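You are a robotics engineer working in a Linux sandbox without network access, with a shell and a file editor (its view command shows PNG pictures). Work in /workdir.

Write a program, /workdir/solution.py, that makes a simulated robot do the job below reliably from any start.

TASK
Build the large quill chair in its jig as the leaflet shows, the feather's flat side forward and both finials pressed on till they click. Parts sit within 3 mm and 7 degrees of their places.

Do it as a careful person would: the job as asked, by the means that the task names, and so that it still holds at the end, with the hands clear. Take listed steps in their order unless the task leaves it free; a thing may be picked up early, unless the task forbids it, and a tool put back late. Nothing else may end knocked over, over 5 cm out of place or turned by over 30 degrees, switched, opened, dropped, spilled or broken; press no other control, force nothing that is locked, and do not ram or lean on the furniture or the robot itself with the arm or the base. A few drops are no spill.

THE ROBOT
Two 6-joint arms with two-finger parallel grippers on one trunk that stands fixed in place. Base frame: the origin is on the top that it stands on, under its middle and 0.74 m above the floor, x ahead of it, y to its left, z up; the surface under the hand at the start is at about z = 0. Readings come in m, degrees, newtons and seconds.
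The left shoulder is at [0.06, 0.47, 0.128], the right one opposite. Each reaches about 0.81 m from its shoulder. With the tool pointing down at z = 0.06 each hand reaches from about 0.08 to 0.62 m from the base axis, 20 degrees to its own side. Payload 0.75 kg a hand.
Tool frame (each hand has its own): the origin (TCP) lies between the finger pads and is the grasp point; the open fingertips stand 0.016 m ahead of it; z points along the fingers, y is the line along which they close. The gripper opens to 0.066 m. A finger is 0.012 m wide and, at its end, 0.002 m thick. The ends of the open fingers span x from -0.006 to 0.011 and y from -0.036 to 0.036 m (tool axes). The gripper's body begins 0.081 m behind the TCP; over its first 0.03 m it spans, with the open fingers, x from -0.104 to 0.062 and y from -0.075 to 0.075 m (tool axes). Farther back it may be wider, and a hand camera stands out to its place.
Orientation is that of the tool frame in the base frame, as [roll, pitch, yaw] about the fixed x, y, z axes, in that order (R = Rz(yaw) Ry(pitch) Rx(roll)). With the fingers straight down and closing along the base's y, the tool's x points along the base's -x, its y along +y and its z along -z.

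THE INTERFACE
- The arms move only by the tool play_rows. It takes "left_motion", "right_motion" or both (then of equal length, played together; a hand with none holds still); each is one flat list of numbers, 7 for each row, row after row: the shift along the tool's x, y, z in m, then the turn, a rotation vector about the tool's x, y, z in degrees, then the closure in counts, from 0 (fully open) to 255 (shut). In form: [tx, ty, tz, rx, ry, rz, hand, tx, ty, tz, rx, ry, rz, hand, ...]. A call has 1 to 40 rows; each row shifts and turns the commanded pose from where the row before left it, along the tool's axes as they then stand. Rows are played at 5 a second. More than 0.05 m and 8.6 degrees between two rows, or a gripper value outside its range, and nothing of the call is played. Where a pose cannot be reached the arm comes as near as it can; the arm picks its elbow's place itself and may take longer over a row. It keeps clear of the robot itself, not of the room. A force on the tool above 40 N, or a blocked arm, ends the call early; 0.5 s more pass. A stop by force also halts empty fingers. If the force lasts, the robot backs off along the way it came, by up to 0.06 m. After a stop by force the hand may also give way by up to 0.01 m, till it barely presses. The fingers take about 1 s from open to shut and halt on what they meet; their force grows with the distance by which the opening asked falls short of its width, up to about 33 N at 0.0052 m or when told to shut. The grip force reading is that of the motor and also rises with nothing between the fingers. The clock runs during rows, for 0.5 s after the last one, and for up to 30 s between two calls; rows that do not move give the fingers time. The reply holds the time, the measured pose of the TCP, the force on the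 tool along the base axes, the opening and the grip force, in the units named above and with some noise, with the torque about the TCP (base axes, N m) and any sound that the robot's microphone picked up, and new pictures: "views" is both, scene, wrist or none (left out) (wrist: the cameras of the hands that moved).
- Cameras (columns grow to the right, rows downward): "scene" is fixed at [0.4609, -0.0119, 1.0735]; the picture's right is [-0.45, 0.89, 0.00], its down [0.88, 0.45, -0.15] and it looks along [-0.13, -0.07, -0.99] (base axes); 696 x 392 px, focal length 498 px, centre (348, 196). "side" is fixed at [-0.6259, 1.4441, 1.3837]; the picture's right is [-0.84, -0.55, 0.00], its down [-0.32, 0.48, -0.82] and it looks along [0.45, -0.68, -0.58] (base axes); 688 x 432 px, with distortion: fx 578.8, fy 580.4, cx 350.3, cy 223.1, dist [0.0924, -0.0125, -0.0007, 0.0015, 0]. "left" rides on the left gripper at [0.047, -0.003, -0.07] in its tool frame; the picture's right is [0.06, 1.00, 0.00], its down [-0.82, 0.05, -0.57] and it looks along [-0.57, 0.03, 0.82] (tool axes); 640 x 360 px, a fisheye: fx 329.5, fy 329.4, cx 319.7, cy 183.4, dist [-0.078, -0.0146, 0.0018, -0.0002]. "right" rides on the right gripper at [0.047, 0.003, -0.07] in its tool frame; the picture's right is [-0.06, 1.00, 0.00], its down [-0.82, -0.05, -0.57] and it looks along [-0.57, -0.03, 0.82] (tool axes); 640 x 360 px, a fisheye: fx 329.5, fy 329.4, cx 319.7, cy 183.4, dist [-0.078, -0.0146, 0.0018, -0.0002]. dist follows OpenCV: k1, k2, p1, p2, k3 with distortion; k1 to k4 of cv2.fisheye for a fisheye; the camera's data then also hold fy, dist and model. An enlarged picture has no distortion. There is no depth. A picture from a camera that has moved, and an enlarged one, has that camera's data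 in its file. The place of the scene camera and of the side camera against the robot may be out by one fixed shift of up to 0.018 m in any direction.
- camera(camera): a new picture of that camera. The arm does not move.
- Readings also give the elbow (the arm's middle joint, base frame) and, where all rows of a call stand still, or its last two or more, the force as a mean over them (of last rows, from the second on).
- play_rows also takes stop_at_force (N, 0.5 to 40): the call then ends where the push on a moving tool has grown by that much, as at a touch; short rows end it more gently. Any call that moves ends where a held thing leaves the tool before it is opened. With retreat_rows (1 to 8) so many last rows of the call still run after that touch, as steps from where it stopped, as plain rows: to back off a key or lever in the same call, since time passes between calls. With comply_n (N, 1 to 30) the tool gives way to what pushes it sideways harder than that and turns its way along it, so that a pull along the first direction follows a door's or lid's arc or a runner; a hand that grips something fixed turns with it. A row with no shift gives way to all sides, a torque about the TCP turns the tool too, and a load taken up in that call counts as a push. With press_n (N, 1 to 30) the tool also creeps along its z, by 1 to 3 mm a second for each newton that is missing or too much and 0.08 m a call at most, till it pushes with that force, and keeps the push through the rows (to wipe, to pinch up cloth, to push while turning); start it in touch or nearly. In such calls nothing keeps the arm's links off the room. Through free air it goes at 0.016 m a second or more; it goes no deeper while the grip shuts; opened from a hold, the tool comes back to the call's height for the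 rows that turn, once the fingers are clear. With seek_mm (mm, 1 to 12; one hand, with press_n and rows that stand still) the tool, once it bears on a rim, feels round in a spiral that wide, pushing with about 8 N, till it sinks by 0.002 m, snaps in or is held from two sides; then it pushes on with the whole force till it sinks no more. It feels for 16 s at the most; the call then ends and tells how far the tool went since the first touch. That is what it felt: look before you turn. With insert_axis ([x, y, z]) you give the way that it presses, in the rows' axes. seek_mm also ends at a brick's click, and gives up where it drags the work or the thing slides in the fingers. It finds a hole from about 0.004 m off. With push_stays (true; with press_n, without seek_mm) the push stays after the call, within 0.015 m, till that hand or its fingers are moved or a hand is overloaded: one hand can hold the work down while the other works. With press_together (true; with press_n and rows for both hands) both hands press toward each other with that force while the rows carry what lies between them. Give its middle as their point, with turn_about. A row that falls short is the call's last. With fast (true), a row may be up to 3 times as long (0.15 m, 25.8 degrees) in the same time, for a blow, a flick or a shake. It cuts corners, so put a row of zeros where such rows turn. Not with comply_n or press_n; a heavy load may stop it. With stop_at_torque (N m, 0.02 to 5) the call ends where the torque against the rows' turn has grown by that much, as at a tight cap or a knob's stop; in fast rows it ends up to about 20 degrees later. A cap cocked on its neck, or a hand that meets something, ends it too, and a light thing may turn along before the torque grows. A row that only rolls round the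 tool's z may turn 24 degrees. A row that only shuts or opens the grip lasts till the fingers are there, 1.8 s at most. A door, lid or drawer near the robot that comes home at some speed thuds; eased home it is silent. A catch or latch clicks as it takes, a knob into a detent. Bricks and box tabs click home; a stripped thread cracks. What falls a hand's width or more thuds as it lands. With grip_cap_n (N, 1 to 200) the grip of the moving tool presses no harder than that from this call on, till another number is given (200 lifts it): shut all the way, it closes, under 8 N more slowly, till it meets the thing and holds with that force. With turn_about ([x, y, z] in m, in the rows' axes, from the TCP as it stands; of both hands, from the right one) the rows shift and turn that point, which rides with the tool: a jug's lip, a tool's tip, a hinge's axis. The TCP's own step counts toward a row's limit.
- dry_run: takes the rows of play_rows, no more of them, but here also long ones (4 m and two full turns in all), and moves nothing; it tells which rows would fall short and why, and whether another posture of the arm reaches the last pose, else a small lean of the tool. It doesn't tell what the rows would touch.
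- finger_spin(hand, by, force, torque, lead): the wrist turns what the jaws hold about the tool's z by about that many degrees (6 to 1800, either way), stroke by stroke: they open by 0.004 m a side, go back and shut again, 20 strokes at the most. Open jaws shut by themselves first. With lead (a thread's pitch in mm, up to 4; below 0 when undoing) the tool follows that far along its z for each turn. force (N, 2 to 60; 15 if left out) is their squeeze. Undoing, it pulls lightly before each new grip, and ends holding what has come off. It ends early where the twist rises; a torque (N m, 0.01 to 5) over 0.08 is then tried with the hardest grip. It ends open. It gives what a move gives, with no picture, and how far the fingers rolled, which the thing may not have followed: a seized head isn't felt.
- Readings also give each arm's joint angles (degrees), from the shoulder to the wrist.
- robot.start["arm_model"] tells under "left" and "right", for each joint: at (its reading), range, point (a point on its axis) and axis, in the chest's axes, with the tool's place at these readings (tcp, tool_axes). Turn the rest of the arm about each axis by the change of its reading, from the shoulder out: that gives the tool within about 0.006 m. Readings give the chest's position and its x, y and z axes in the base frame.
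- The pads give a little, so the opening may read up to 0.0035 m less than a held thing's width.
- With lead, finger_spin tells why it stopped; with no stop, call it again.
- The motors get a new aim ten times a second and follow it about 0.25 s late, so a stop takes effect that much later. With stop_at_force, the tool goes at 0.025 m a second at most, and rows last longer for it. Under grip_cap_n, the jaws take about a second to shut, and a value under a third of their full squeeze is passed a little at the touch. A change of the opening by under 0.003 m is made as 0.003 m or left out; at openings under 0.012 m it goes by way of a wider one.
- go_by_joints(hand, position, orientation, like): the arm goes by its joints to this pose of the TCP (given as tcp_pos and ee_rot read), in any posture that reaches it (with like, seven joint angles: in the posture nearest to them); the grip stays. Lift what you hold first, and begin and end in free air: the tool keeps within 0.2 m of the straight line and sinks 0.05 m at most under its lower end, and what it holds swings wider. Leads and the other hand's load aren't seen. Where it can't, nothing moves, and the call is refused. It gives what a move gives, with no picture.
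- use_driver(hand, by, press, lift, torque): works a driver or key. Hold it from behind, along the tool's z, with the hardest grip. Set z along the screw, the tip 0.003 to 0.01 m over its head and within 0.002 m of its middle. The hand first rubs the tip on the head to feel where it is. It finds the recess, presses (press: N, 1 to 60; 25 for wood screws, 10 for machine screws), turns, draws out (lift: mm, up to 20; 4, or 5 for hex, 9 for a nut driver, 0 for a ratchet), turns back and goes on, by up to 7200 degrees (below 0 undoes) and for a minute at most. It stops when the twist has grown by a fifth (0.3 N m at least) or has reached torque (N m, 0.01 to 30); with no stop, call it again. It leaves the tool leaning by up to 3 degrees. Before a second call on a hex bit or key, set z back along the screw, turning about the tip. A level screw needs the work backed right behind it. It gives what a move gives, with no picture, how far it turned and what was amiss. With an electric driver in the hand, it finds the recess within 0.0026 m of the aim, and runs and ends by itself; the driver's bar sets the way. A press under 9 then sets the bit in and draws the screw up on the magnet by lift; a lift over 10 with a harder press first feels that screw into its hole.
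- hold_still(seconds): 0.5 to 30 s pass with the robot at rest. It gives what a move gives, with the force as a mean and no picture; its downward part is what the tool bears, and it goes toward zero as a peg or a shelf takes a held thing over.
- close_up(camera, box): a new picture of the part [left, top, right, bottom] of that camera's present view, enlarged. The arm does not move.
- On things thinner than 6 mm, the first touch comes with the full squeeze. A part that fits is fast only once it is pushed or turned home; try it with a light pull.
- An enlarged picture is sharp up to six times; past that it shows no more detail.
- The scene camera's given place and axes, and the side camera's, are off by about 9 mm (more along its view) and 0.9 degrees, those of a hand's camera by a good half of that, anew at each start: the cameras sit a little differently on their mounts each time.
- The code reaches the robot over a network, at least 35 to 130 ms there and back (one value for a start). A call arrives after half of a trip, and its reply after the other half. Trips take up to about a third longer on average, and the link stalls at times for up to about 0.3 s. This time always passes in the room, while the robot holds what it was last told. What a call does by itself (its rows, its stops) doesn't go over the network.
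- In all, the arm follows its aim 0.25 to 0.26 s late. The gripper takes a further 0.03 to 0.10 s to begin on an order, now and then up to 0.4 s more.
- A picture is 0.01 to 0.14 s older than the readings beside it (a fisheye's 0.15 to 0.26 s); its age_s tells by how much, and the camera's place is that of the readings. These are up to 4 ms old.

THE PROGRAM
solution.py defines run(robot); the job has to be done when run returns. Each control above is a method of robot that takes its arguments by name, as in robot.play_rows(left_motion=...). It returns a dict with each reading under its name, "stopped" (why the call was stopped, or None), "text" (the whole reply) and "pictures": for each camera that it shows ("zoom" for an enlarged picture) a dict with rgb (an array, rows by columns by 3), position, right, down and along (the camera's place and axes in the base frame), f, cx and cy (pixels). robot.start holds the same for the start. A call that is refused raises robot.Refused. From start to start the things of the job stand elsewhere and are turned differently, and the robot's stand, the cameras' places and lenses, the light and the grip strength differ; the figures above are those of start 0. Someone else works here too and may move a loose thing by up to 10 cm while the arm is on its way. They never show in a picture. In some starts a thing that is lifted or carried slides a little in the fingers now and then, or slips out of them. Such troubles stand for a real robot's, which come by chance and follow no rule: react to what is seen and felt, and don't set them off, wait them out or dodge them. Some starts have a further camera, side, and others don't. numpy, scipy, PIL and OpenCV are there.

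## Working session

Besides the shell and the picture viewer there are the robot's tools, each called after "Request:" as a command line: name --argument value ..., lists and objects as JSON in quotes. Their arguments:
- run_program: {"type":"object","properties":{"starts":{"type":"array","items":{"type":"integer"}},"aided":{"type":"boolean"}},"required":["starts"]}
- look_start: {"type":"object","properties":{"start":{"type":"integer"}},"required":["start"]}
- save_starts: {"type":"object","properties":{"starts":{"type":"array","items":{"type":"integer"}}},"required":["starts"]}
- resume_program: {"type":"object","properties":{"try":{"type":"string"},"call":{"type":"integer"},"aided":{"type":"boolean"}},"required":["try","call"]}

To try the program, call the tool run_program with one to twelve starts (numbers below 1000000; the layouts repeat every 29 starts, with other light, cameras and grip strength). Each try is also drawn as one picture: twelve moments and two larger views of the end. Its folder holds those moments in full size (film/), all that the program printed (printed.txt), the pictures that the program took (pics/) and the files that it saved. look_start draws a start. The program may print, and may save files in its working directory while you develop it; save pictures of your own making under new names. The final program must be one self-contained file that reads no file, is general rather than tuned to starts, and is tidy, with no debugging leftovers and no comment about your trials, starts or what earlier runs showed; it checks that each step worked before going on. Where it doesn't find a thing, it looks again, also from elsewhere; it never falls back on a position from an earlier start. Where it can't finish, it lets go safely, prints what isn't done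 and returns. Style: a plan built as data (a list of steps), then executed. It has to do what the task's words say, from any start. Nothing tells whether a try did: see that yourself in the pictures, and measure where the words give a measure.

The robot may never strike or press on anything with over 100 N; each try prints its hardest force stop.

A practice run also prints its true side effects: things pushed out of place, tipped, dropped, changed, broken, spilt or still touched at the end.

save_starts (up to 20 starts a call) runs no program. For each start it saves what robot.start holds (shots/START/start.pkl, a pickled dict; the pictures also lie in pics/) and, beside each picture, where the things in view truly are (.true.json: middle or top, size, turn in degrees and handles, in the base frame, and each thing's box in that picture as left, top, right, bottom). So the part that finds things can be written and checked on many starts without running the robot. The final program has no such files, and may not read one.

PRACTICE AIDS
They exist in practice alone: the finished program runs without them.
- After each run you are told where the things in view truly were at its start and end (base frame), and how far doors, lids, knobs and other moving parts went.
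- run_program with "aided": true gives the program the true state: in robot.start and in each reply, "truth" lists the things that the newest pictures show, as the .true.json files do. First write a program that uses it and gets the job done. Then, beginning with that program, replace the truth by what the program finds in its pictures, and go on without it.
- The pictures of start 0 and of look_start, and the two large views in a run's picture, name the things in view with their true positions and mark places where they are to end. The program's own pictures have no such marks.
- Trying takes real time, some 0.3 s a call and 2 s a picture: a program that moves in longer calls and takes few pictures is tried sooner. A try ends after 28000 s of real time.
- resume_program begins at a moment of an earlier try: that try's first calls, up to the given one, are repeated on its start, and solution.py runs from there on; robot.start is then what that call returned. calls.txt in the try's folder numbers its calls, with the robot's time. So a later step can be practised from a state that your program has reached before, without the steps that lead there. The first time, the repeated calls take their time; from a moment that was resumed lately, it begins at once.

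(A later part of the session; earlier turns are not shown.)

```bash
cd /workdir/dev; cat p3_see.py p4_parts.py
```

```text
# ---------------------------------------------------------------- seeing

class Body:
    """A thing with its believed pose: in the mat's frame, or in the camera's while it rides along."""

    def __init__(self, name, shape, place, cov=None, rides=False):
        self.name, self.shape, self.pose, self.cov, self.rides = name, shape, place, cov, rides
        self.seen = self.matched = 0

    def share(self):
        """The part of its edges that the latest fit found in the picture."""
        return self.matched / (self.seen + 2)


def sample(image, points):
    p = np.asarray(points, np.float32)
    rows = p.reshape(len(p), -1, 2)
    out = [cv2.remap(image, rows[i:i + 30000, :, 0], rows[i:i + 30000, :, 1], cv2.INTER_LINEAR,
                     borderMode=cv2.BORDER_REPLICATE) for i in range(0, len(rows), 30000)]
    return np.concatenate(out).reshape(p.shape[:-1] + image.shape[2:])


class View:
    """An undistorted picture, its gradients, and the believed pose of its camera."""

    def __init__(self, picture, place=np.eye(4), cov=spread(1, 1)):
        self.f, self.centre = picture["f"], np.array([picture["cx"], picture["cy"]]) - 0.5
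        self.rgb = np.asarray(picture["rgb"], np.float32)
        self.size = np.array(self.rgb.shape[1::-1])
        self.given = camera_of(picture)
        self.pose, self.cov, self.zoom = place, cov, max(1.0, self.f / 420) ** 0.55
        self.smooth = cv2.GaussianBlur(self.rgb, (0, 0), 1.0)
        r, g, b = cv2.split(self.smooth)
        mixed = cv2.merge([(r + g + b) / 3, 1.2 * (r - g), 0.5 * (g - b)])
        self.grey = np.ascontiguousarray(mixed[..., 0])
        self.gx, self.gy = (cv2.Sobel(mixed, cv2.CV_32F, i, 1 - i, scale=1 / 8) for i in (1, 0))
        self.noise = float(np.percentile(np.sqrt((self.gx ** 2 + self.gy ** 2).sum(2)), 35)) + 0.05
        self.blocked = np.zeros(self.rgb.shape[:2], np.uint8)
        self.maps = {}

    def project(self, points):
        return points[..., :2] / np.maximum(points[..., 2:], 1.0) * self.f + self.centre

    def inside(self, uv, border=4):
        return ((uv > border) & (uv < self.size - 1 - border)).all(-1)

    def covered(self, points):
        """The share of the points (camera's frame) that lie outside the picture or behind the fingers."""
        u, v = np.clip(self.project(points) + 1.5, 0, self.size + 1).astype(int).T
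        return float(np.pad(self.blocked, 1, constant_values=1)[v, u].mean())

    def silhouette(self, points):
        """A mask of the convex outline of points in the camera's frame."""
        mask, uv = np.zeros_like(self.blocked), np.clip(self.project(points[points[:, 2] > 10]), -2e4, 2e4)
        return cv2.fillConvexPoly(mask, cv2.convexHull(uv.astype(np.int32)), 1) if len(uv) > 2 else mask

    def relative(self, body):
        return body.pose if body.rides else inv(self.pose) @ body.pose

    def edges(self, body, others, spacing=6.0):
        """The body's visible edge points (own frame) with their directions and line widths."""
        to_cam = self.relative(body)
        p, t, ridge, start, ok = body.shape.outline(inv(to_cam)[:3, 3])
        c = apply(to_cam, p)
        uv = self.project(c)
        length = np.linalg.norm(self.project(apply(to_cam, p + t)) - uv, axis=1)
        run = np.floor(np.cumsum(np.minimum(length, spacing) / (spacing * (1 + ridge))))
        ok = ok & (c[:, 2] > 15) & self.inside(uv) & (np.diff(run, prepend=0) > 0)
        keep = np.flatnonzero(ok)
        keep = keep[self.blocked[uv[keep, 1].astype(int), uv[keep, 0].astype(int)] == 0]
        for other in others:
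            if len(keep):
                back = inv(self.relative(other))
                skin = -0.5 if body.name == "mat" and other is not body else Shape.SKIN
                keep = keep[~other.shape.hides(apply(back @ to_cam, start[keep]), back[:3, 3], skin)]
        return p[keep], t[keep], ridge[keep], keep

    def response(self, uv, normal, width, reach):
        """How much the picture looks like an edge (or a thin pale line) along each normal."""
        steps = np.arange(-reach - 1, reach + 2)
        along = np.c_[-normal[:, 1], normal[:, 0]]
        line = uv[:, None] + steps[:, None] * normal[:, None]
        out = np.zeros(line.shape[:2])
        k = width == 0
        if k.any():
            gx, gy = (sum(sample(g, line[k] + s * along[k, None]) for s in (-2, 0, 2)) / 3
                      for g in (self.gx, self.gy))
            nx, ny = normal[k, 0, None, None], normal[k, 1, None, None]
            out[k] = (np.linalg.norm(gx * nx + gy * ny, axis=2)
                      - 0.7 * np.linalg.norm(gy * nx - gx * ny, axis=2))
        k = ~k
        if k.any():
            side = (width[k, None] * normal[k])[:, None]
            a, mid, b = (sum(sample(self.grey, line[k] + o * side + s * along[k, None])
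                             for s in (-6, -3, 0, 3, 6)) / 5 for o in (-1, 0, 1))
            out[k] = 0.9 * (mid - (a + b) / 2 - 0.4 * np.abs(a - b))
        return np.maximum(out, 0)

    def match(self, body, marks, reach):
        """For each edge point: its normal, the nearest good edge in the picture, and its weight."""
        p, t, ridge = marks[:3]
        to_cam = self.relative(body)
        c = apply(to_cam, p)
        uv = self.project(c)
        along = unit(self.project(apply(to_cam, p + 0.2 * t)) - uv)
        normal = np.c_[along[:, 1], -along[:, 0]]
        width = np.where(ridge > 0, np.maximum(2.5, 1.3 * self.f / np.maximum(c[:, 2], 15)), 0)
        g = self.response(uv, normal, width, reach)
        mid = g[:, 1:-1]
        floor = 1.5 * self.noise + 0.006 * sample(self.grey, uv[:, None])
        strength = mid ** 2 / (mid ** 2 + (1.5 * floor) ** 2) * (mid > 0.7 * floor)
        steps = np.arange(-reach, reach + 1)
        score = strength * (mid / (mid.max(1, keepdims=True) + 1e-6)) ** 0.3
        score = score * ((mid >= g[:, :-2]) & (mid > g[:, 2:])) * np.exp(-(steps / (reach + 0.5)) ** 2)
        best, rows = score.argmax(1), np.arange(len(p))
        a, b, c = g[rows, best], g[rows, best + 1], g[rows, best + 2]
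        shift = steps[best] + np.clip(0.5 * (a - c) / np.minimum(a - 2 * b + c, -1e-6), -0.5, 0.5)
        return normal, uv + shift[:, None] * normal, strength[rows, best] * (score[rows, best] > 0)

    def slopes(self, body, p, normal, found):
        """Each point's distance from its edge, and how that changes with the camera and the body."""
        to_cam = self.relative(body)
        c = apply(to_cam, p)
        z = np.maximum(c[:, 2:], 15)
        g = np.c_[normal, -(normal * c[:, :2] / z).sum(1)] * self.f / z
        own = g @ to_cam[:3, :3]
        miss = ((found - self.project(c)) * normal).sum(1)
        return miss, -np.c_[g, np.cross(c, g)] * (not body.rides), np.c_[own, np.cross(p, own)]


def fit(views, bodies, used, free, reaches=(9, 6, 4, 2)):
    """Move the views' common camera and the free bodies, within their beliefs, till the used
    bodies' edges lie on those in the pictures."""
    items = [views[0]] + list(free)
    priors = [(item.pose.copy(), np.linalg.inv(item.cov)) for item in items]
    n = 6 * len(items)
    for reach in reaches:
        pairs = []
        for view in views if reach < 9 else views[:1]:
            view.pose = views[0].pose
            for body in used:
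                marks = view.edges(body, bodies)
                if len(marks[0]):
                    pairs.append((view, body, marks[0], *view.match(body, marks, int(reach * view.zoom))))
        for _ in range(4):
            h, g = np.zeros((n, n)), np.zeros(n)
            for k, (item, (start, info)) in enumerate(zip(items, priors)):
                span = slice(6 * k, 6 * k + 6)
                h[span, span] = info
                g[span] = -info @ to_twist(inv(start) @ item.pose)
            for body in used:
                body.seen = body.matched = 0
            for view, body, p, normal, found, strength in pairs:
                view.pose = views[0].pose
                miss, by_camera, by_body = view.slopes(body, p, normal, found)
                j = np.zeros((len(p), n))
                j[:, :6] = by_camera
                if body in free:
                    k = items.index(body)
                    j[:, 6 * k:6 * k + 6] = by_body
                off = miss / view.zoom
                w = strength / (1 + (off / (0.45 * reach)) ** 2) ** 2 / ((1.2 + 0.1 * reach) * view.zoom) ** 2
                h += j.T @ (j * w[:, None])
                g += j.T @ (w * miss)
                body.seen += len(p)
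                body.matched += float(np.sum(np.minimum(2 * strength, 1) / (1 + (off / 1.3) ** 4)))
            step = np.linalg.solve(h, g)
            for k, item in enumerate(items):
                item.pose = item.pose @ from_twist(step[6 * k:6 * k + 6])
    cov = np.linalg.inv(h)
    for k, item in enumerate(items):
        item.cov = cov[6 * k:6 * k + 6, 6 * k:6 * k + 6]
    for view in views:
        view.pose = views[0].pose


def edge_maps(view, blur):
    """Per edge direction, how much more of such an edge lies near each pixel than is usual around it."""
    if blur not in view.maps:
        floor = 2.5 * view.noise + 0.012 * view.grey
        disc = cv2.getStructuringElement(cv2.MORPH_ELLIPSE, (2 * blur + 1,) * 2)
        maps = []
        for a in np.arange(8) * np.pi / 8:
            c, s = np.float32(np.cos(a)), np.float32(np.sin(a))
            g = np.maximum(np.sqrt(((c * view.gx + s * view.gy) ** 2).sum(2))
                           - 1.2 * np.sqrt(((c * view.gy - s * view.gx) ** 2).sum(2)), 0)
            g = cv2.GaussianBlur(cv2.dilate(g / (g + 2 * floor), disc), (0, 0), 0.5 * blur + 0.3)
            maps.append(np.pad(g - 0.7 * cv2.blur(g, (10 * blur + 11,) * 2), 1))
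        view.maps[blur] = np.array(maps)
    return view.maps[blur]


def rate(view, p, t, places, blur, masked=True):
    """The mean edge evidence for the points p with directions t at each of many poses in the camera's frame."""
    maps, scores = edge_maps(view, blur), []
    for i in range(0, len(places), 2000):
        m = places[i:i + 2000].astype(np.float32)
        c = p.astype(np.float32) @ m[:, :3, :3].transpose(0, 2, 1) + m[:, None, :3, 3]
        d = t.astype(np.float32) @ m[:, :3, :3].transpose(0, 2, 1)
        z = np.maximum(c[..., 2], 1)
        x, y = c[..., 0] / z, c[..., 1] / z
        turn = np.arctan2(d[..., 0] - x * d[..., 2], y * d[..., 2] - d[..., 1])
        u, v = (np.clip(k * view.f + o + 1.5, 0, n + 1).astype(int) for k, o, n in zip((x, y), view.centre, view.size))
        value = maps[np.rint(turn * 8 / np.pi).astype(int) % 8, v, u]
        if masked:
            value = value * (np.pad(view.blocked, 1)[v, u] == 0)
        scores.append(value.mean(1))
    return np.concatenate(scores)


def grid(*axes):
    return np.stack(np.meshgrid(*axes, indexing="ij"), -1).reshape(-1, len(axes))


def from_twists(v):
    t = np.tile(np.eye(4), (len(v), 1, 1))
    t[:, :3, :3], t[:, :3, 3] = Rotation.from_rotvec(v[:, 3:]).as_matrix(), v[:, :3]
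    return t


def peaks(scores, where, apart, count):
    """The best few places that differ from each other by more than apart in some coordinate."""
    scores, best = scores.copy(), []
    while len(best) < count and scores.max() > -1:
        best.append(int(scores.argmax()))
        scores[(np.abs(where - where[best[-1]]) <= apart).all(1)] = -9
    return best


def swivel(view, bodies, used, angle):
    """Camera poses, turned by up to the angle, from which the used bodies fit the picture best."""
    p, t = [], []
    for body in used:
        a, b, ridge, _ = view.edges(body, bodies, 8)
        to_cam = view.relative(body)
        p.append(apply(to_cam, a[ridge == 0]))
        t.append(b[ridge == 0] @ to_cam[:3, :3].T)
    p, t = np.vstack(p), np.vstack(t)
    if len(p) < 20:
        return []
    thin = slice(None, None, len(p) // 300 + 1)
    step = max(angle / 11, 3 / view.f)
    side = np.arange(-angle, angle + 1e-6, step)
    turns = grid(side, side, side[::2])
    moves = from_twists(np.c_[0 * turns, turns])
    scores = rate(view, p[thin], t[thin], moves, int(np.clip(step * view.f * 0.7, 2, 8)))
    return [view.pose @ inv(moves[k]) for k in peaks(scores, turns, 3.1 * step, 3)]


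def finger_section(back):
    """The corners of one finger's cross-section, so far behind its tip, for a shut gripper."""
    return [(x, y, 16 - back) for x in (-1.4 - 0.363 * back, 8.8 + 0.195 * back)
            for y in (0.1 * back, 1.5 + 0.457 * back)]


def both_fingers(points, width):
    return [(np.array(points, float) + (0, width / 2, 0)) * (1, side, 1) for side in (1, -1)]


def block_fingers(view, eye, width):
    """Mark the part of the picture that the fingers cover."""
    view.blocked[:] = 0
    for piece in (finger_section(0) + finger_section(64), grid((-26, 28), (7, 34), (-42, -62))):
        for corners in both_fingers(piece, width):
            uv = np.clip(view.project(apply(inv(eye), corners)), -2e4, 2e4)
            cv2.fillConvexPoly(view.blocked, cv2.convexHull(uv.astype(np.int32)), 1)
    view.blocked = cv2.dilate(view.blocked, np.ones((2 * int(2 + view.f / 200) + 1,) * 2))


def sight_fingers(views, mount, width):
    """The camera's true pose in the tool's frame, from the dark outlines of the open fingers."""
    tip, root, shape = finger_section(0), finger_section(40), Shape(1.0)
    for a, b, c, d, e in both_fingers([root[0], tip[0], tip[2], tip[3], root[3]], width):
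        shape.line(a, b), shape.line(b, c), shape.line(d, e)
    steps = np.arange(-14, 14.1, 1.0)
    places = inv(mount) @ from_twists(grid(steps, steps, steps, [0], [0], [0]))
    p, t = shape.samples[::5, :3], shape.samples[::5, 3:6]
    a, b = (views[0].project(x @ places[:, :3, :3].transpose(0, 2, 1) + places[:, None, :3, 3]) for x in (p, p + t))
    normal = unit(b - a)[..., ::-1] * (4, -4) * np.sign(p[:, 1:2])
    light = np.mean([np.log(view.grey + 8) for view in views], 0)
    contrast = np.clip(sample(light, a + normal) - sample(light, a - normal), -0.8, 0.8).mean(1)
    fingers = Body("fingers", shape, places[np.abs(contrast).argmax()], spread(3, 0.6), rides=True)
    for view in views:
        fit([view], [], [fingers], [fingers], (6, 4, 2))
    return inv(fingers.pose), fingers.share()


# ---------------------------------------------------------------- the kit
# The mat's frame: origin under its middle on the table, x away from the robot, y to the left.
# A part's frame: origin in its underside, z up and x to the chair's back as it is built in.

MAT = 10.0
LEG_HOLES = [(27, -32), (-27, -32), (27, 32), (-27, 32)]
POST_HOLES = [(42, 36), (42, -36)]


def board_shape():
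    s = Shape(2.0)
    s.box((-160, -400, -20), (160, 400, MAT), edges=False)
    corners = [(x * 159.7, y * 399.7, MAT + 0.25) for x, y in ((1, 1), (1, -1), (-1, -1), (-1, 1))]
    for a, b in zip(corners, np.roll(corners, 1, 0)):
        s.line(a, b)
    for x in np.arange(-150, 151, 50) - 0.4:
        s.line((x, -395, MAT + 0.25), (x, 395, MAT + 0.25), ridge=1)
    for y in np.arange(-350, 351, 50) - 0.4:
        s.line((-155, y, MAT + 0.25), (155, y, MAT + 0.25), ridge=1)
    s.box((81, 136, MAT + 0.25), (109, 320, 28))
    s.box((91, -288, MAT + 0.25), (119, -136, 22))
    for front, back, sides in ((-66, 46, (259, 331)), (-60, 40, (143, 187)), (-48, 38, (-190, -150))):
        for y in sides:
            s.box((front, y - 3.95, MAT + 0.25), (back, y + 3.95, 18))
    return s


def room_shape():
    """The table, the walls, the shelf, the leaning leaflet and the cloths beside the mat."""
    s = Shape()
    s.box((-900, -1200, -99), (900, 1200, 0), edges=False)
    s.box((330, -1200, 0), (900, 1200, 900), edges=False)
    s.box((120, -1200, 560), (900, 1200, 900), edges=False)
    for z in range(0, 290, 20):
        s.box((182 + 0.48 * z, -220, z), (330, 305, z + 20), edges=False)
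    s.box((-150, 470, 0), (40, 640, 65), edges=False)
    s.box((-60, -580, 0), (160, -490, 30), edges=False)
    return s


def part_shape(kind):
    s = Shape(0.5)
    if kind == "jig":
        s.box((-55, -60, 0.25), (55, 60, 26))
        for x, y in LEG_HOLES:
            s.hole(x, y, 26, 5.92, 4.74)
    elif kind == "leg":
        s.drum(1, 32.5, 4.48, rims=(0,))
        s.drum(32.5, 35, 7), s.drum(35, 78, 4.48), s.drum(78, 86, 3, rims=(0,)), s.circle((0, 0, 87), 2)
    elif kind == "post":
        s.drum(1, 9, 3, rims=(0,)), s.drum(9, 12, 6.32), s.drum(14, 25.5, 4.48, rims=(0,))
        s.rod((0, 0, 11), (0, 0, 14), 4.8, edges=False)
        s.drum(25.5, 28, 7), s.drum(28, 113, 4.48), s.drum(113, 132, 3, rims=(0,)), s.circle((0, 0, 133), 2)
    elif kind == "stretcher":
        for x, y in LEG_HOLES:
            s.drum(0, 9, 8.87, at=(x, y)), s.hole(x, y, 9, 6.3, 4.84)
        for k in (1, -1):
            s.rod((27 * k, -24, 4.5), (27 * k, 24, 4.5), 4), s.rod((-19, 32 * k, 4.5), (19, 32 * k, 4.5), 4)
    elif kind == "seat":
        s.frame((-41, -48, 0), (51, 48, 10)), s.frame((-22, -22, 0), (22, 22, 10))
        for lo, hi in (((-41, -48), (-22, 48)), ((22, -48), (51, 48)), ((-41, -48), (51, -22)), ((-41, 22), (51, 48))):
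            s.box((*lo, 0), (*hi, 10), edges=False)
        for x, y in LEG_HOLES + POST_HOLES:
            s.hole(x, y, 10, 4.2, 3.25)
    elif kind == "pad":
        s.box((-21.2, -21.2, 0), (21.2, 21.2, 7))
        s.box((-26, -22.5, 9.5), (26, 22.5, 14.5), edges=False)
        s.box((-22.5, -26, 9.5), (22.5, 26, 14.5), edges=False)
        s.box((-22.5, -22.5, 6), (22.5, 22.5, 18), edges=False)
        corners = 22.5 * np.array([(1, 1), (1, -1), (-1, -1), (-1, 1)])
        for a, b in zip(corners, np.roll(corners, 1, 0)):
            s.rod((*a, 9.5), (*b, 9.5), 3.5), s.rod((*a, 14.5), (*b, 14.5), 3.5), s.rod((*a, 9.5), (*a, 14.5), 3.5)
    elif kind == "rail":
        s.box((-8, -46, 0), (8, 46, 9))
        s.hole(0, 0, 9, 4.4, 3.25), s.hole(0, 36, 9, 5.95, 4.8), s.hole(0, -36, 9, 5.95, 4.8)
    elif kind == "crest":
        s.box((-6.5, -46, 0), (6.5, 46, 12))
        s.box((-5, -26, 11), (5, 26, 15), edges=False), s.box((-5, -17, 11), (5, 17, 20), edges=False)
        s.hole(0, 36, 12, 4.1, 3.25), s.hole(0, -36, 12, 4.1, 3.25)
    elif kind == "feather":
        s.drum(1, 9, 3, rims=(0,)), s.drum(9, 23, 4.95, rims=(0,))
        s.box((-0.6, -11, 40), (0.6, 15, 78), edges=False)
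    elif kind == "finial":
        s.drum(0, 8, 6.44), s.circle((0, 0, 0), 4.1)
        s.balls.append((np.array([0, 0, 12.8]), 7.43))
    return s


# Per kind: how often it looks the same in one turn about z; its colour against the mat's (log of red to
# green, of green to blue and of brightness) with the leeway; and where it may be gripped (point,
# direction of the gripped stretch in degrees, width, leans of the tool in degrees).
IVORY, MAPLE = ((0.28, 0.13, 0.2), (0.12, 0.12, 0.8)), ((0.29, 0.19, 0.35), (0.1, 0.1, 0.6))
WALNUT, BRASS = ((0.51, 0.2, -0.6), (0.1, 0.12, 0.6)), ((0.42, 0.85, -0.6), (0.2, 0.3, 0.9))
RED = (1.05, -0.1, -0.45), (0.35, 0.25, 0.8)
FLAT, STEEP = range(-40, 51, 10), range(20, 51, 5)
KINDS = {
    "jig": (2, WALNUT, []),
    "leg": (24, IVORY, [((0, 0, z), 0, 9, STEEP) for z in (49, 56, 63)]),
    "post": (24, IVORY, [((0, 0, z), 0, 9, STEEP) for z in (42, 49, 56)]),
    "stretcher": (2, IVORY, [((0, y, 4.5), 0, 8, FLAT) for y in (32, -32)]
                  + [((x, 0, 4.5), 90, 8, FLAT) for x in (27, -27)]),
    "seat": (1, MAPLE, [((x, 0, 6), a, w, FLAT) for x, w in ((-31.5, 19), (36.5, 29)) for a in (90, -90)]
             + [((0, y, 6), a, 26, FLAT) for y in (35, -35) for a in (0, 180)]),
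    "pad": (4, RED, [((0, 0, 13), 0, 52, FLAT)]),
    "rail": (2, MAPLE, [((0, y, 5), 90, 16, FLAT) for y in (0, -14)]),
    "crest": (2, WALNUT, [((0, 0, 8), 90, 13, FLAT)]),
    "feather": (1, BRASS, [((0, 0, 17), a, 10, range(25, 61, 5)) for a in range(-60, 61, 15)]),
    "finial": (24, BRASS, [((0, 0, 12), 0, 15, range(-90, 91, 10))]),
}


class Part(Body):
    """A part of the kit; its pose is None while it is not known."""

    def __init__(self, kind, place=None, cov=None):
        super().__init__(kind, part_shape(kind), place, cov)
        self.turns, self.colour, self.handles = KINDS[kind]
        self.built, self.anchor = False, None
        points = np.vstack([self.shape.outline(500 * eye)[0] for eye in (X, Y, Z)]
                           + [grid(*np.linspace(lo, hi, 5).T) for lo, hi in self.shape.boxes])
        self.hull = points[np.unique(np.rint(points / 5), axis=0, return_index=True)[1]]
        lo, hi = points.min(0), points.max(0)
        self.middle = (lo + hi) / 2
        self.radius = np.linalg.norm(self.hull - self.middle, axis=1).max()
        inner = self.middle + grid(*[np.arange(-(n // 3), n // 3 + 1) * 1.5 for n in hi - lo])
        inner = inner[self.shape.gap(inner) < -3.1]
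        if kind in ("stretcher", "feather"):
            inner = inner[np.abs(inner[:, :2]).min(1) < 16] if kind == "stretcher" else inner[inner[:, 2] < 23]
        self.cores = inner[np.random.default_rng(0).permutation(len(inner))[:24]]

    def centre(self):
        return apply(self.pose, self.middle)

    def twins(self, place):
        """The poses that cannot be told from this one."""
        return [place @ flat(0, 0, 0, 2 * np.pi * k / self.turns) for k in range(self.turns)]

    def rests(self):
        """The ways in which it may lie, as poses with its middle over the origin."""
        tilt, height = {"finial": (85, 6.5), "leg": (89, 6), "post": (91, 7), "feather": (90, 5)}.get(self.name, (0, 0))
        lying = rot(Y, tilt * DEG)
        return [pose((0, 0, height) - lying @ self.middle * (1, 1, 0), lying)]
```

```bash
cd /workdir/dev; cat p5_bench.py
```

```text
# ---------------------------------------------------------------- the bench: what is where

# Where each hand's camera looks at first: x, y on its own side, distance, turn and lean.
SURVEY = [(0, 130, 300, 20, 0), (-40, 320, 280, 0, -20), (130, 320, 280, -15, -20), (90, 60, 280, 20, -15),
          (-20, 130, 190, -30, 25), (0, 180, 200, 60, 5)]


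def find_mat(pictures):
    """The mat's pose in the robot's base frame, roughly, from the green area in the pictures."""
    cell = 5.0
    ground = grid(np.arange(0, 800, cell), np.arange(-750, 750, cell), [MAT])
    votes = np.zeros(len(ground), np.float32)
    for picture in pictures:
        view = View(picture)
        uv = view.project(apply(inv(view.given), ground))
        r, g, b = sample(view.smooth, uv[:, None])[:, 0].T + 4
        bright = view.inside(uv) & (r + g + b > np.median(view.grey))
        votes += bright * ((g > 1.06 * r) * (g < 1.75 * r) * 1.0 - 0.6 * (r > 1.15 * g) * (g > 1.2 * b))
    best = (-np.inf,)
    for yaw in np.arange(-20, 21, 1.0) * DEG:
        x, y, _ = np.abs(grid(*[np.arange(-90, 91) * cell] * 2, [0]) @ rot(Z, yaw)).T
        sheet = ((x < 160) & (y < 400)).reshape(181, 181).astype(np.float32)
        score = cv2.filter2D(votes.reshape(160, 300), -1, sheet, borderType=cv2.BORDER_CONSTANT).ravel()
        score[np.abs(ground[:, 1]) > 300] = -np.inf
        best = max(best, (score.max(), yaw, score.argmax()))
    return flat(*ground[best[2], :2], 0, best[1])


def pointing(point, heading=0.0, lean=0.0):
    """A tool pose whose fingers lean from straight down toward a heading, the camera below them."""
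    return pose(point, rot(Z, heading) @ rot(Y, -lean) @ np.diag([-1.0, 1, -1]))


@functools.lru_cache(None)
def hand_balls(width):
    """Balls (centres and radii, in the tool's frame) that cover the hand with a margin."""
    balls = []
    for back in (0, 3, 6, 10, 14, 19, 24, 30, 36, 43, 50, 57, 64):
        a, b, c, d = np.array(finger_section(back))
        ring = np.vstack([np.linspace(a, c, 3 + back // 12), np.linspace(b, d, 3 + back // 12)])
        balls += [np.c_[side, np.full(len(ring), 0.8 + 0.06 * back)] for side in both_fingers(ring, width)]
    for xs, ys, zs, radius in (((-28, -14, 0, 14, 28), np.linspace(-68, 68, 11), (-88, -104), 13),
                               ((-97, -80, -63, -46), (-21, -7, 7, 21), (-88, -104), 13),
                               ((-85, -55), (0,), (-125,), 30), ((48,), (-8, 8), (-72, -90), 19),
                               ((0,), (0,), (-140, -170, -200), 45)):
        points = grid(xs, ys, zs)
        balls.append(np.c_[points, np.full(len(points), radius)])
    for side in both_fingers(grid((-18, 1, 20), (14, 28), (-55, -70)), width):
        balls.append(np.c_[side, np.full(len(side), 11)])
    return np.vstack(balls)


class Bench:
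    """The arms, the believed poses of all things, and looking and travelling among them."""

    SLACK = spread((0.1, 0.1, 0.03), 0.2)

    def __init__(self, robot):
        self.robot = robot
        self.arms = [Arm(robot, "left"), Arm(robot, "right")]
        self.mat = Body("mat", board_shape(), np.eye(4))
        self.room = Body("room", room_shape(), np.eye(4))
        self.jig = Part("jig", flat(-35, 0, MAT), spread((1.5, 1.5, 0.05), (0.05, 0.05, 1)))
        racked = ([("leg", 95, y, MAT) for y in (300, 252, 204, 156)]
                  + [("post", 105, -156, 13), ("post", 105, -268, 13), ("feather", 105, -212, 13)])
        self.parts = [Part(kind, flat(*at), spread(0.3, 0.5)) for kind, *at in racked]
        self.album = []
        self.parts += [Part(kind) for kind in ("stretcher", "seat", "pad", "rail", "crest", "finial", "finial")]

    def standing(self):
        """The parts whose places are known and which no hand holds."""
        return [p for p in [self.jig] + self.parts if p.pose is not None and not p.rides]

    # ------------------------------------------------------------ moving among things

    def clearance(self, arm, tool, width, load=None, ignore=()):
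        """The least distance from the hand, and from a load's points in its frame, to anything else."""
        balls = hand_balls(2 * round(width / 2))
        if load is not None:
            balls = np.vstack([balls, np.c_[load, np.ones(len(load))]])
        points, radii = apply(tool, balls[:, :3]), balls[:, 3]
        least = self.room.shape.gap(points[::2] if points[:, 2].min() > 60 else points)
        least = (least - (radii[::2] if points[:, 2].min() > 60 else radii)).min()
        low = points[:, 2] - radii < 60
        if low.any():
            least = min(least, (self.mat.shape.gap(points[low]) - radii[low]).min())
        for part in self.standing():
            near = np.linalg.norm(points - part.centre(), axis=1) - radii < part.radius + min(least, 30)
            if near.any() and part not in ignore:
                least = min(least, (part.shape.gap(apply(inv(part.pose), points[near])) - radii[near]).min())
        return least

    def travel(self, arm, goal):
        """Go to the goal's joint angles by a way that keeps clear of everything."""
        load = apply(arm.eye @ arm.held.pose, arm.held.hull) if arm.held else None

        def room_at(q):
            tool = arm.tool(q)
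            return tool[:3, 3], self.clearance(arm, tool, arm.width, load)

        def clear(a, b):
            count = 2 + int(np.abs(b - a) @ (550, 550, 450, 200, 220, 80) / 14)
            for q in np.linspace(a, b, count)[np.argsort(np.abs(np.linspace(-1, 1, count)))]:
                at, room = room_at(q)
                if room < min([16] + [r - 1.5 + 0.12 * norm(at - p) for p, r in ends]):
                    return False
            return True

        def raised(q):
            tool = arm.tool(q)
            ways = [arm.reach(pose((0, 0, up)) @ tool) for up in (50, 110, 190)]
            ways += [arm.reach(tool @ pose((0, 0, -70)))]
            ways += [q - np.array([0, up, 0, 0, -up, 0]) * DEG for up in (12, 25, 40)]
            return [q] + [w for w in ways if w is not None and arm.allows(w) and clear(q, w)]

        ends = [room_at(arm.q), room_at(goal)]
        if clear(arm.q, goal):
            return arm.follow([goal])
        pairs = list(itertools.product(raised(arm.q), raised(goal)))
        pairs.sort(key=lambda p: norm(p[0] - arm.q) + norm(p[1] - p[0]) + norm(goal - p[1]))
        for middle in (None, np.array([(arm.q[0] + goal[0]) / 2, -0.45, 1.7, 0, 1.3, (arm.q[5] + goal[5]) / 2])):
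            for a, b in pairs:
                way = [a, b] if middle is None else [a, middle, b]
                if all(clear(u, v) for u, v in zip(way, way[1:])):
                    return arm.follow(way + [goal])
        raise Trouble(f"no clear way for the {arm.hand} arm")

    def rest_pose(self, arm):
        return arm.solve(pointing(arm.shoulder * (1, 0.95, 0) + (210, 0, 270), -0.1 * arm.side))

    def make_way(self, arm):
        """Send the other arm back to its own side."""
        for other in self.arms:
            if other is not arm and np.abs(other.q - self.rest_pose(other)).max() > 0.1:
                self.travel(other, self.rest_pose(other))

    def gaze(self, arm, point, distance, turn=0.0, lean=0.0):
        """Bring the camera to look at a point from a distance, near the given turn and lean; False if it can't."""
        out = apply(arm.stand, arm.shoulder)
        heading = np.arctan2(point[1] - out[1], point[0] - out[0]) + turn * DEG
        changes = sorted(grid((0, 25, -25, 50, -50, 90, -90), (0, 10, -10, 20, 30, 45), (0, 40, 90)),
                         key=lambda c: np.abs(c) @ (0.5, 1, 0.7))
        for more_turn, more_lean, back in changes:
            tool = pointing((0, 0, 0), heading + more_turn * DEG, (lean + more_lean) * DEG)
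            camera = tool @ arm.eye
            tool[:3, 3] = point - camera[:3, 3] - (distance + back) * camera[:3, :3] @ unit((0, -0.22, 1))
            q = arm.reach(tool)
            if q is not None and strain(q) < 3 and self.clearance(arm, tool, 66) > 12:
                self.make_way(arm)
                self.travel(arm, q)
                return True
        return False

    # ------------------------------------------------------------ looking

    def shoot(self, arm, spots=()):
        """A wide picture and enlarged ones of spots (point, radius)."""
        pictures = [arm.picture()]
        for point, radius in spots:
            c = apply(inv(arm.camera()), point)
            if c[2] > 20:
                pictures.append(arm.picture(c, int(np.clip(700 * radius / norm(c), 100, 260))))
        views = [View(picture) for picture in pictures]
        for view in views:
            block_fingers(view, arm.eye, arm.width)
        return views

    def look(self, arm, spots=(), doubted=(), touching=False):
        """Take pictures and learn from them where the hand is."""
        for _ in range(2):
            views = self.shoot(arm, spots)
            if self.register(arm, views, doubted, touching):
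                break
        return views

    def in_sight(self, view, arm):
        things = []
        for part in self.standing():
            c = apply(inv(view.pose), part.centre())
            if c[2] > -part.radius and np.abs(c[:2]).max() < 0.8 * c[2] + 1.3 * part.radius:
                things.append(part)
        return [self.mat] + things + ([arm.held] if arm.held else [])

    def register(self, arm, views, doubted=(), touching=False):
        """Fit the camera and all things in sight but the doubted ones; learn the arm's errors from it."""
        view = views[0]
        q = arm.solve(view.given @ inv(arm.mount))
        view.pose, j = arm.predict(q, True)
        view.cov = 2 * (j @ arm.error_cov @ j.T + arm.MISFIT) + touching * spread(2, 0.5)
        bodies = self.in_sight(view, arm)
        used = [b for b in bodies if b not in doubted and not b.rides]
        lost = len(arm.sights) < 5
        if lost:
            view.pose = self.lock_on(view, bodies, used, 0.1 if arm.sights else 0.3)
        guess, info = view.pose, np.linalg.inv(view.cov)
        before = [(part, part.pose, part.cov) for part in used[1:]]
        for part in used[1:]:
            part.cov = part.cov + self.SLACK
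        fit(views, bodies, used, used[1:], (14, 9, 6, 4, 3, 2) if touching else (9, 6, 4, 3, 2))
        for part, place, cov in before:
            if part.seen < 15 or part.share() < 0.45:
                part.pose, part.cov = place, cov
        seen, matched = (sum(getattr(b, k) for b in used) for k in ("seen", "matched"))
        if matched > (0.62 if lost else 0.4) * seen + 20:
            if not touching:
                arm.learn(q, view.pose, np.linalg.inv(view.cov) - info, info @ to_twist(inv(guess) @ view.pose))
                arm.last_sight = (q, to_twist(inv(arm.predict(q)) @ view.pose))
            return True
        for view in views:
            view.pose = arm.camera(q)
        return False

    def lock_on(self, view, bodies, used, angle):
        """The camera's pose while the arm's errors are still little known."""
        cov, best = view.cov, (0, view.pose)
        for shift in ((0, 0, 0), (0, 0, 0), (25, 0, 0), (-25, 0, 0), (0, 25, 0), (0, -25, 0)):
            view.pose = best[1] @ pose(shift)
            for place in [view.pose] + swivel(view, bodies, used, angle):
                view.pose, view.cov = place, spread(25, 4)
                fit([view], bodies, used, [], (14, 11, 8, 5, 3))
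                share = sum(b.matched for b in used) / (sum(b.seen for b in used) + 50)
                best = max(best, (share, view.pose), key=lambda b: b[0])
            if best[0] > 0.72:
                break
            angle = 0.12
        view.cov = cov
        return best[1]

    def measure(self, arm, views, part, starts, cov, wide=False):
        """Fit a part from each of several starting poses, the camera fixed; keep the best fit."""
        view, results = views[0], []
        place, certainty = view.pose, view.cov
        bodies = [b for b in self.in_sight(view, arm) if b is not part] + [part]
        for k, start in enumerate(starts):
            part.pose, part.cov, view.cov = start, cov, spread(0.01, 0.002)
            fit(views, bodies, [part], [part], (9, 6, 4, 3, 2) if k or wide else (6, 4, 3, 2))
            results.append((part.matched - 0.35 * part.seen + 3 * (k == 0), part.pose, part.cov, part.seen, part.matched))
            view.pose = place
        view.cov = certainty
        _, part.pose, part.cov, part.seen, part.matched = max(results, key=lambda r: r[0])
        return part.share()

    def likely(self, arm, view, part, moves, apart):
        """The part's pose, and those few of the moved poses that suit the picture best."""
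        bodies = [b for b in self.in_sight(view, arm) if b is not part] + [part]
        p, t, _, _ = view.edges(part, bodies, 5)
        if len(p) < 8:
            return [part.pose]
        places = moves @ part.pose
        thin = slice(None, None, len(p) // 150 + 1)
        scores = rate(view, p[thin], t[thin], places if part.rides else inv(view.pose) @ places, 2)
        where = (places @ np.c_[part.hull[[0, len(part.hull) // 2, -1]], np.ones(3)].T).reshape(len(places), -1)
        return [part.pose] + [places[k] for k in peaks(scores, where, apart, 3)]

    # ------------------------------------------------------------ finding loose parts

    def likeness(self, arm, view, part):
        """How much each pixel has the part's colour; the mat serves as the measure for the light."""
        r, g, b = cv2.split(np.log(cv2.blur(view.smooth, (3, 3)) + 4))
        tones = cv2.merge([r - g, g - b, (r + g + b) / 3])
        c = apply(inv(view.pose), grid(np.arange(-150, 151, 6.0), np.arange(-390, 391, 6.0), [MAT]))
        u, v = view.project(c[view.inside(view.project(c)) & (c[:, 2] > 20)]).astype(int).T
        mat = tones[v, u][view.blocked[v, u] == 0]
        if len(mat) > 500 or len(mat) > 50 and arm.white is None:
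            arm.white = np.median(mat[mat[:, 0] <= np.percentile(mat[:, 0], 50)], 0)
        tone, leeway = part.colour
        like = np.exp(-0.5 * (((tones - arm.white - tone) / leeway) ** 2).sum(2)).astype(np.float32)
        taken = view.blocked.copy()
        solids = [grid(*box.T) for box in self.mat.shape.boxes[1:3]]
        solids += [apply(p.pose, p.hull) for p in self.in_sight(view, arm)[1:] if p is not part and not p.rides]
        for points in solids:
            taken |= view.silhouette(apply(inv(view.pose), points))
        return np.where(taken, np.minimum(like, 0.2), like).astype(np.float32)

    def ground(self, part):
        """Points on which a loose part may lie."""
        ground = grid(np.arange(-300, 270, 3.0), np.arange(-560, 560, 3.0), [0])
        ground[(np.abs(ground[:, :2]) < (160, 400)).all(1), 2] = MAT
        ground = ground[self.room.shape.gap(ground + (0, 0, 14)) > -4]
        if part.name in ("stretcher", "seat", "rail", "crest"):
            battens = Shape()
            battens.boxes = self.mat.shape.boxes[3:]
            ground[battens.gap(ground) < 36, 2] = 16
        for other in self.standing():
            if other is not part:
                near = np.flatnonzero(np.linalg.norm(ground - other.centre(), axis=1) < other.radius + 30)
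                taken = other.shape.gap(apply(inv(other.pose), ground[near] + (0, 0, 7))) < 6
                ground = np.delete(ground, near[taken], 0)
        return ground

    def spot(self, arm, views, part, ground):
        """Search the pictures of one look for a loose part; returns how well the best place fits, and that place."""
        view = views[0]
        like, to_cam, found = self.likeness(arm, view, part), inv(view.pose), []
        padded = np.pad(like, 1, constant_values=0.2)

        def colour(points):
            u, v = np.moveaxis(np.clip(view.project(apply(to_cam, points)) + 1.5, 0, view.size + 1).astype(int), -1, 0)
            return padded[v, u].mean(-1)

        c = apply(to_cam, ground)
        ground = ground[view.inside(view.project(c), 5) & (c[:, 2] < 480) & (c[:, 2] > 30)]
        period = 2 * np.pi / (part.turns if part.turns < 24 else 1)
        for rest in part.rests():
            for yaw in np.linspace(0, period, int(period * max(part.radius, 14) / 5), endpoint=False):
                lying = flat(0, 0, 0, yaw) @ rest
                cores, spots = apply(lying, part.cores), ground
                for count, least in ((4, 0.2), (24, 0.35)):
                    spots = spots[colour(spots[:, None] + cores[:count]) > least]
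                if not len(spots):
                    continue
                places = np.tile(lying, (len(spots), 1, 1))
                places[:, :3, 3] += spots
                for count, keep in ((24, 100), (140, 5)):
                    eye = inv(to_cam @ places[0])[:3, 3]
                    p, t, _, start, ok = part.shape.outline(eye)
                    thin = np.flatnonzero(ok)[::len(p) // (2 * count) + 1]
                    thin = thin[~part.shape.hides(start[thin], eye)]
                    scores = rate(view, p[thin], t[thin], to_cam @ places, 3)
                    scores += 0.15 * colour(part.cores @ places[:, :3, :3].transpose(0, 2, 1) + places[:, None, :3, 3])
                    order = np.argsort(-scores)[:keep]
                    places, scores = places[order], scores[order]
                found += zip(scores, places)
        if not found:
            return 0, None

        def judge(place):
            share = self.measure(arm, views, part, [place], self.lying_doubt(part), wide=True)
            points = apply(to_cam @ part.pose, part.hull)
            inner, size = view.silhouette(points), max(1, int(1.5 * view.f / max(points[:, 2].mean(), 30)))
            ring = cv2.dilate(inner, np.ones((6 * size + 1,) * 2)) > cv2.dilate(inner, np.ones((2 * size + 1,) * 2))
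            contrast = colour(apply(part.pose, part.cores)) - 0.8 * like[ring].sum() / (ring.sum() + 1)
            return share * (1 - view.covered(points)) * min(1.0, 2 * max(contrast, 0)) ** 0.5, part.pose

        scores, places = np.array([f[0] for f in found]), np.array([f[1] for f in found])
        where, known = places[:, :3, :3] @ part.middle + places[:, :3, 3], (part.pose, part.cov)
        best = max((judge(places[k]) for k in peaks(scores, where, 8, 3)), key=lambda b: b[0])
        if best[0] > 0.2:
            middle, count = pose(apply(best[1], part.middle)), {"seat": 4, "finial": 8}.get(part.name, 1)
            turned = [middle @ flat(0, 0, 0, 2 * np.pi * k / count) @ inv(middle) for k in range(count)]
            best = max([best] + [judge(judge(turn @ best[1])[1]) for turn in turned], key=lambda b: b[0])
        part.pose, part.cov = known
        return best

    def lying_doubt(self, part):
        if part.name in ("stretcher", "seat", "rail", "crest", "pad"):
            return spread((4, 4, 4), (4, 4, 6))
        return spread((1.0, 4, 4), (12, 2, 0.1))

    def survey(self):
        """Find the mat, learn each arm's errors and look over the kit."""
        for arm in self.arms:
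            arm.jump(self.rest_pose(arm))
        overviews = [self.robot.camera(camera="scene")["pictures"]["scene"]]
        for arm in self.arms:
            pictures = []
            for y, turn in ((300, 0.6), (230, -0.5)):
                arm.follow([arm.solve(pointing((270, y * arm.side, 290), turn * arm.side, -0.2))])
                pictures.append(arm.picture())
            overviews += pictures
            arm.eye, share = sight_fingers([View(p) for p in pictures], arm.mount, arm.width)
            if share < 0.4:
                raise Trouble(f"the {arm.hand} camera does not make out the fingers")
        stand = inv(find_mat(overviews))
        for arm in self.arms:
            arm.stand = stand
        for arm in self.arms:
            self.scan(arm, 0)
            if len(arm.sights) < 4:
                raise Trouble(f"the {arm.hand} camera does not make out the mat")

    def scan(self, arm, shift):
        """Look over the arm's side of the bench and put the pictures in the album."""
        failed = []
        for x, y, distance, turn, lean in SURVEY:
            point = np.array([x - 60 * shift, (y + 70 * shift) * arm.side, MAT])
            if self.gaze(arm, point, distance, (turn + 35 * shift) * arm.side, lean):
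                views = self.shoot(arm)
                (self.album if self.register(arm, views) else failed).append((arm, views[0]))
        self.album += [(arm, view) for _, view in failed if self.register(arm, [view])]


def strain(q):
    """How awkward a posture is."""
    waist, _, elbow, roll, pitch, spin = q / DEG
    return ((roll / 70) ** 2 + (spin / 130) ** 2 + (max(0, 55 - elbow) / 22) ** 2 + (max(0, elbow - 140) / 25) ** 2
            + (max(0, 32 - pitch) / 14) ** 2 + (max(0, pitch - 105) / 14) ** 2)
```

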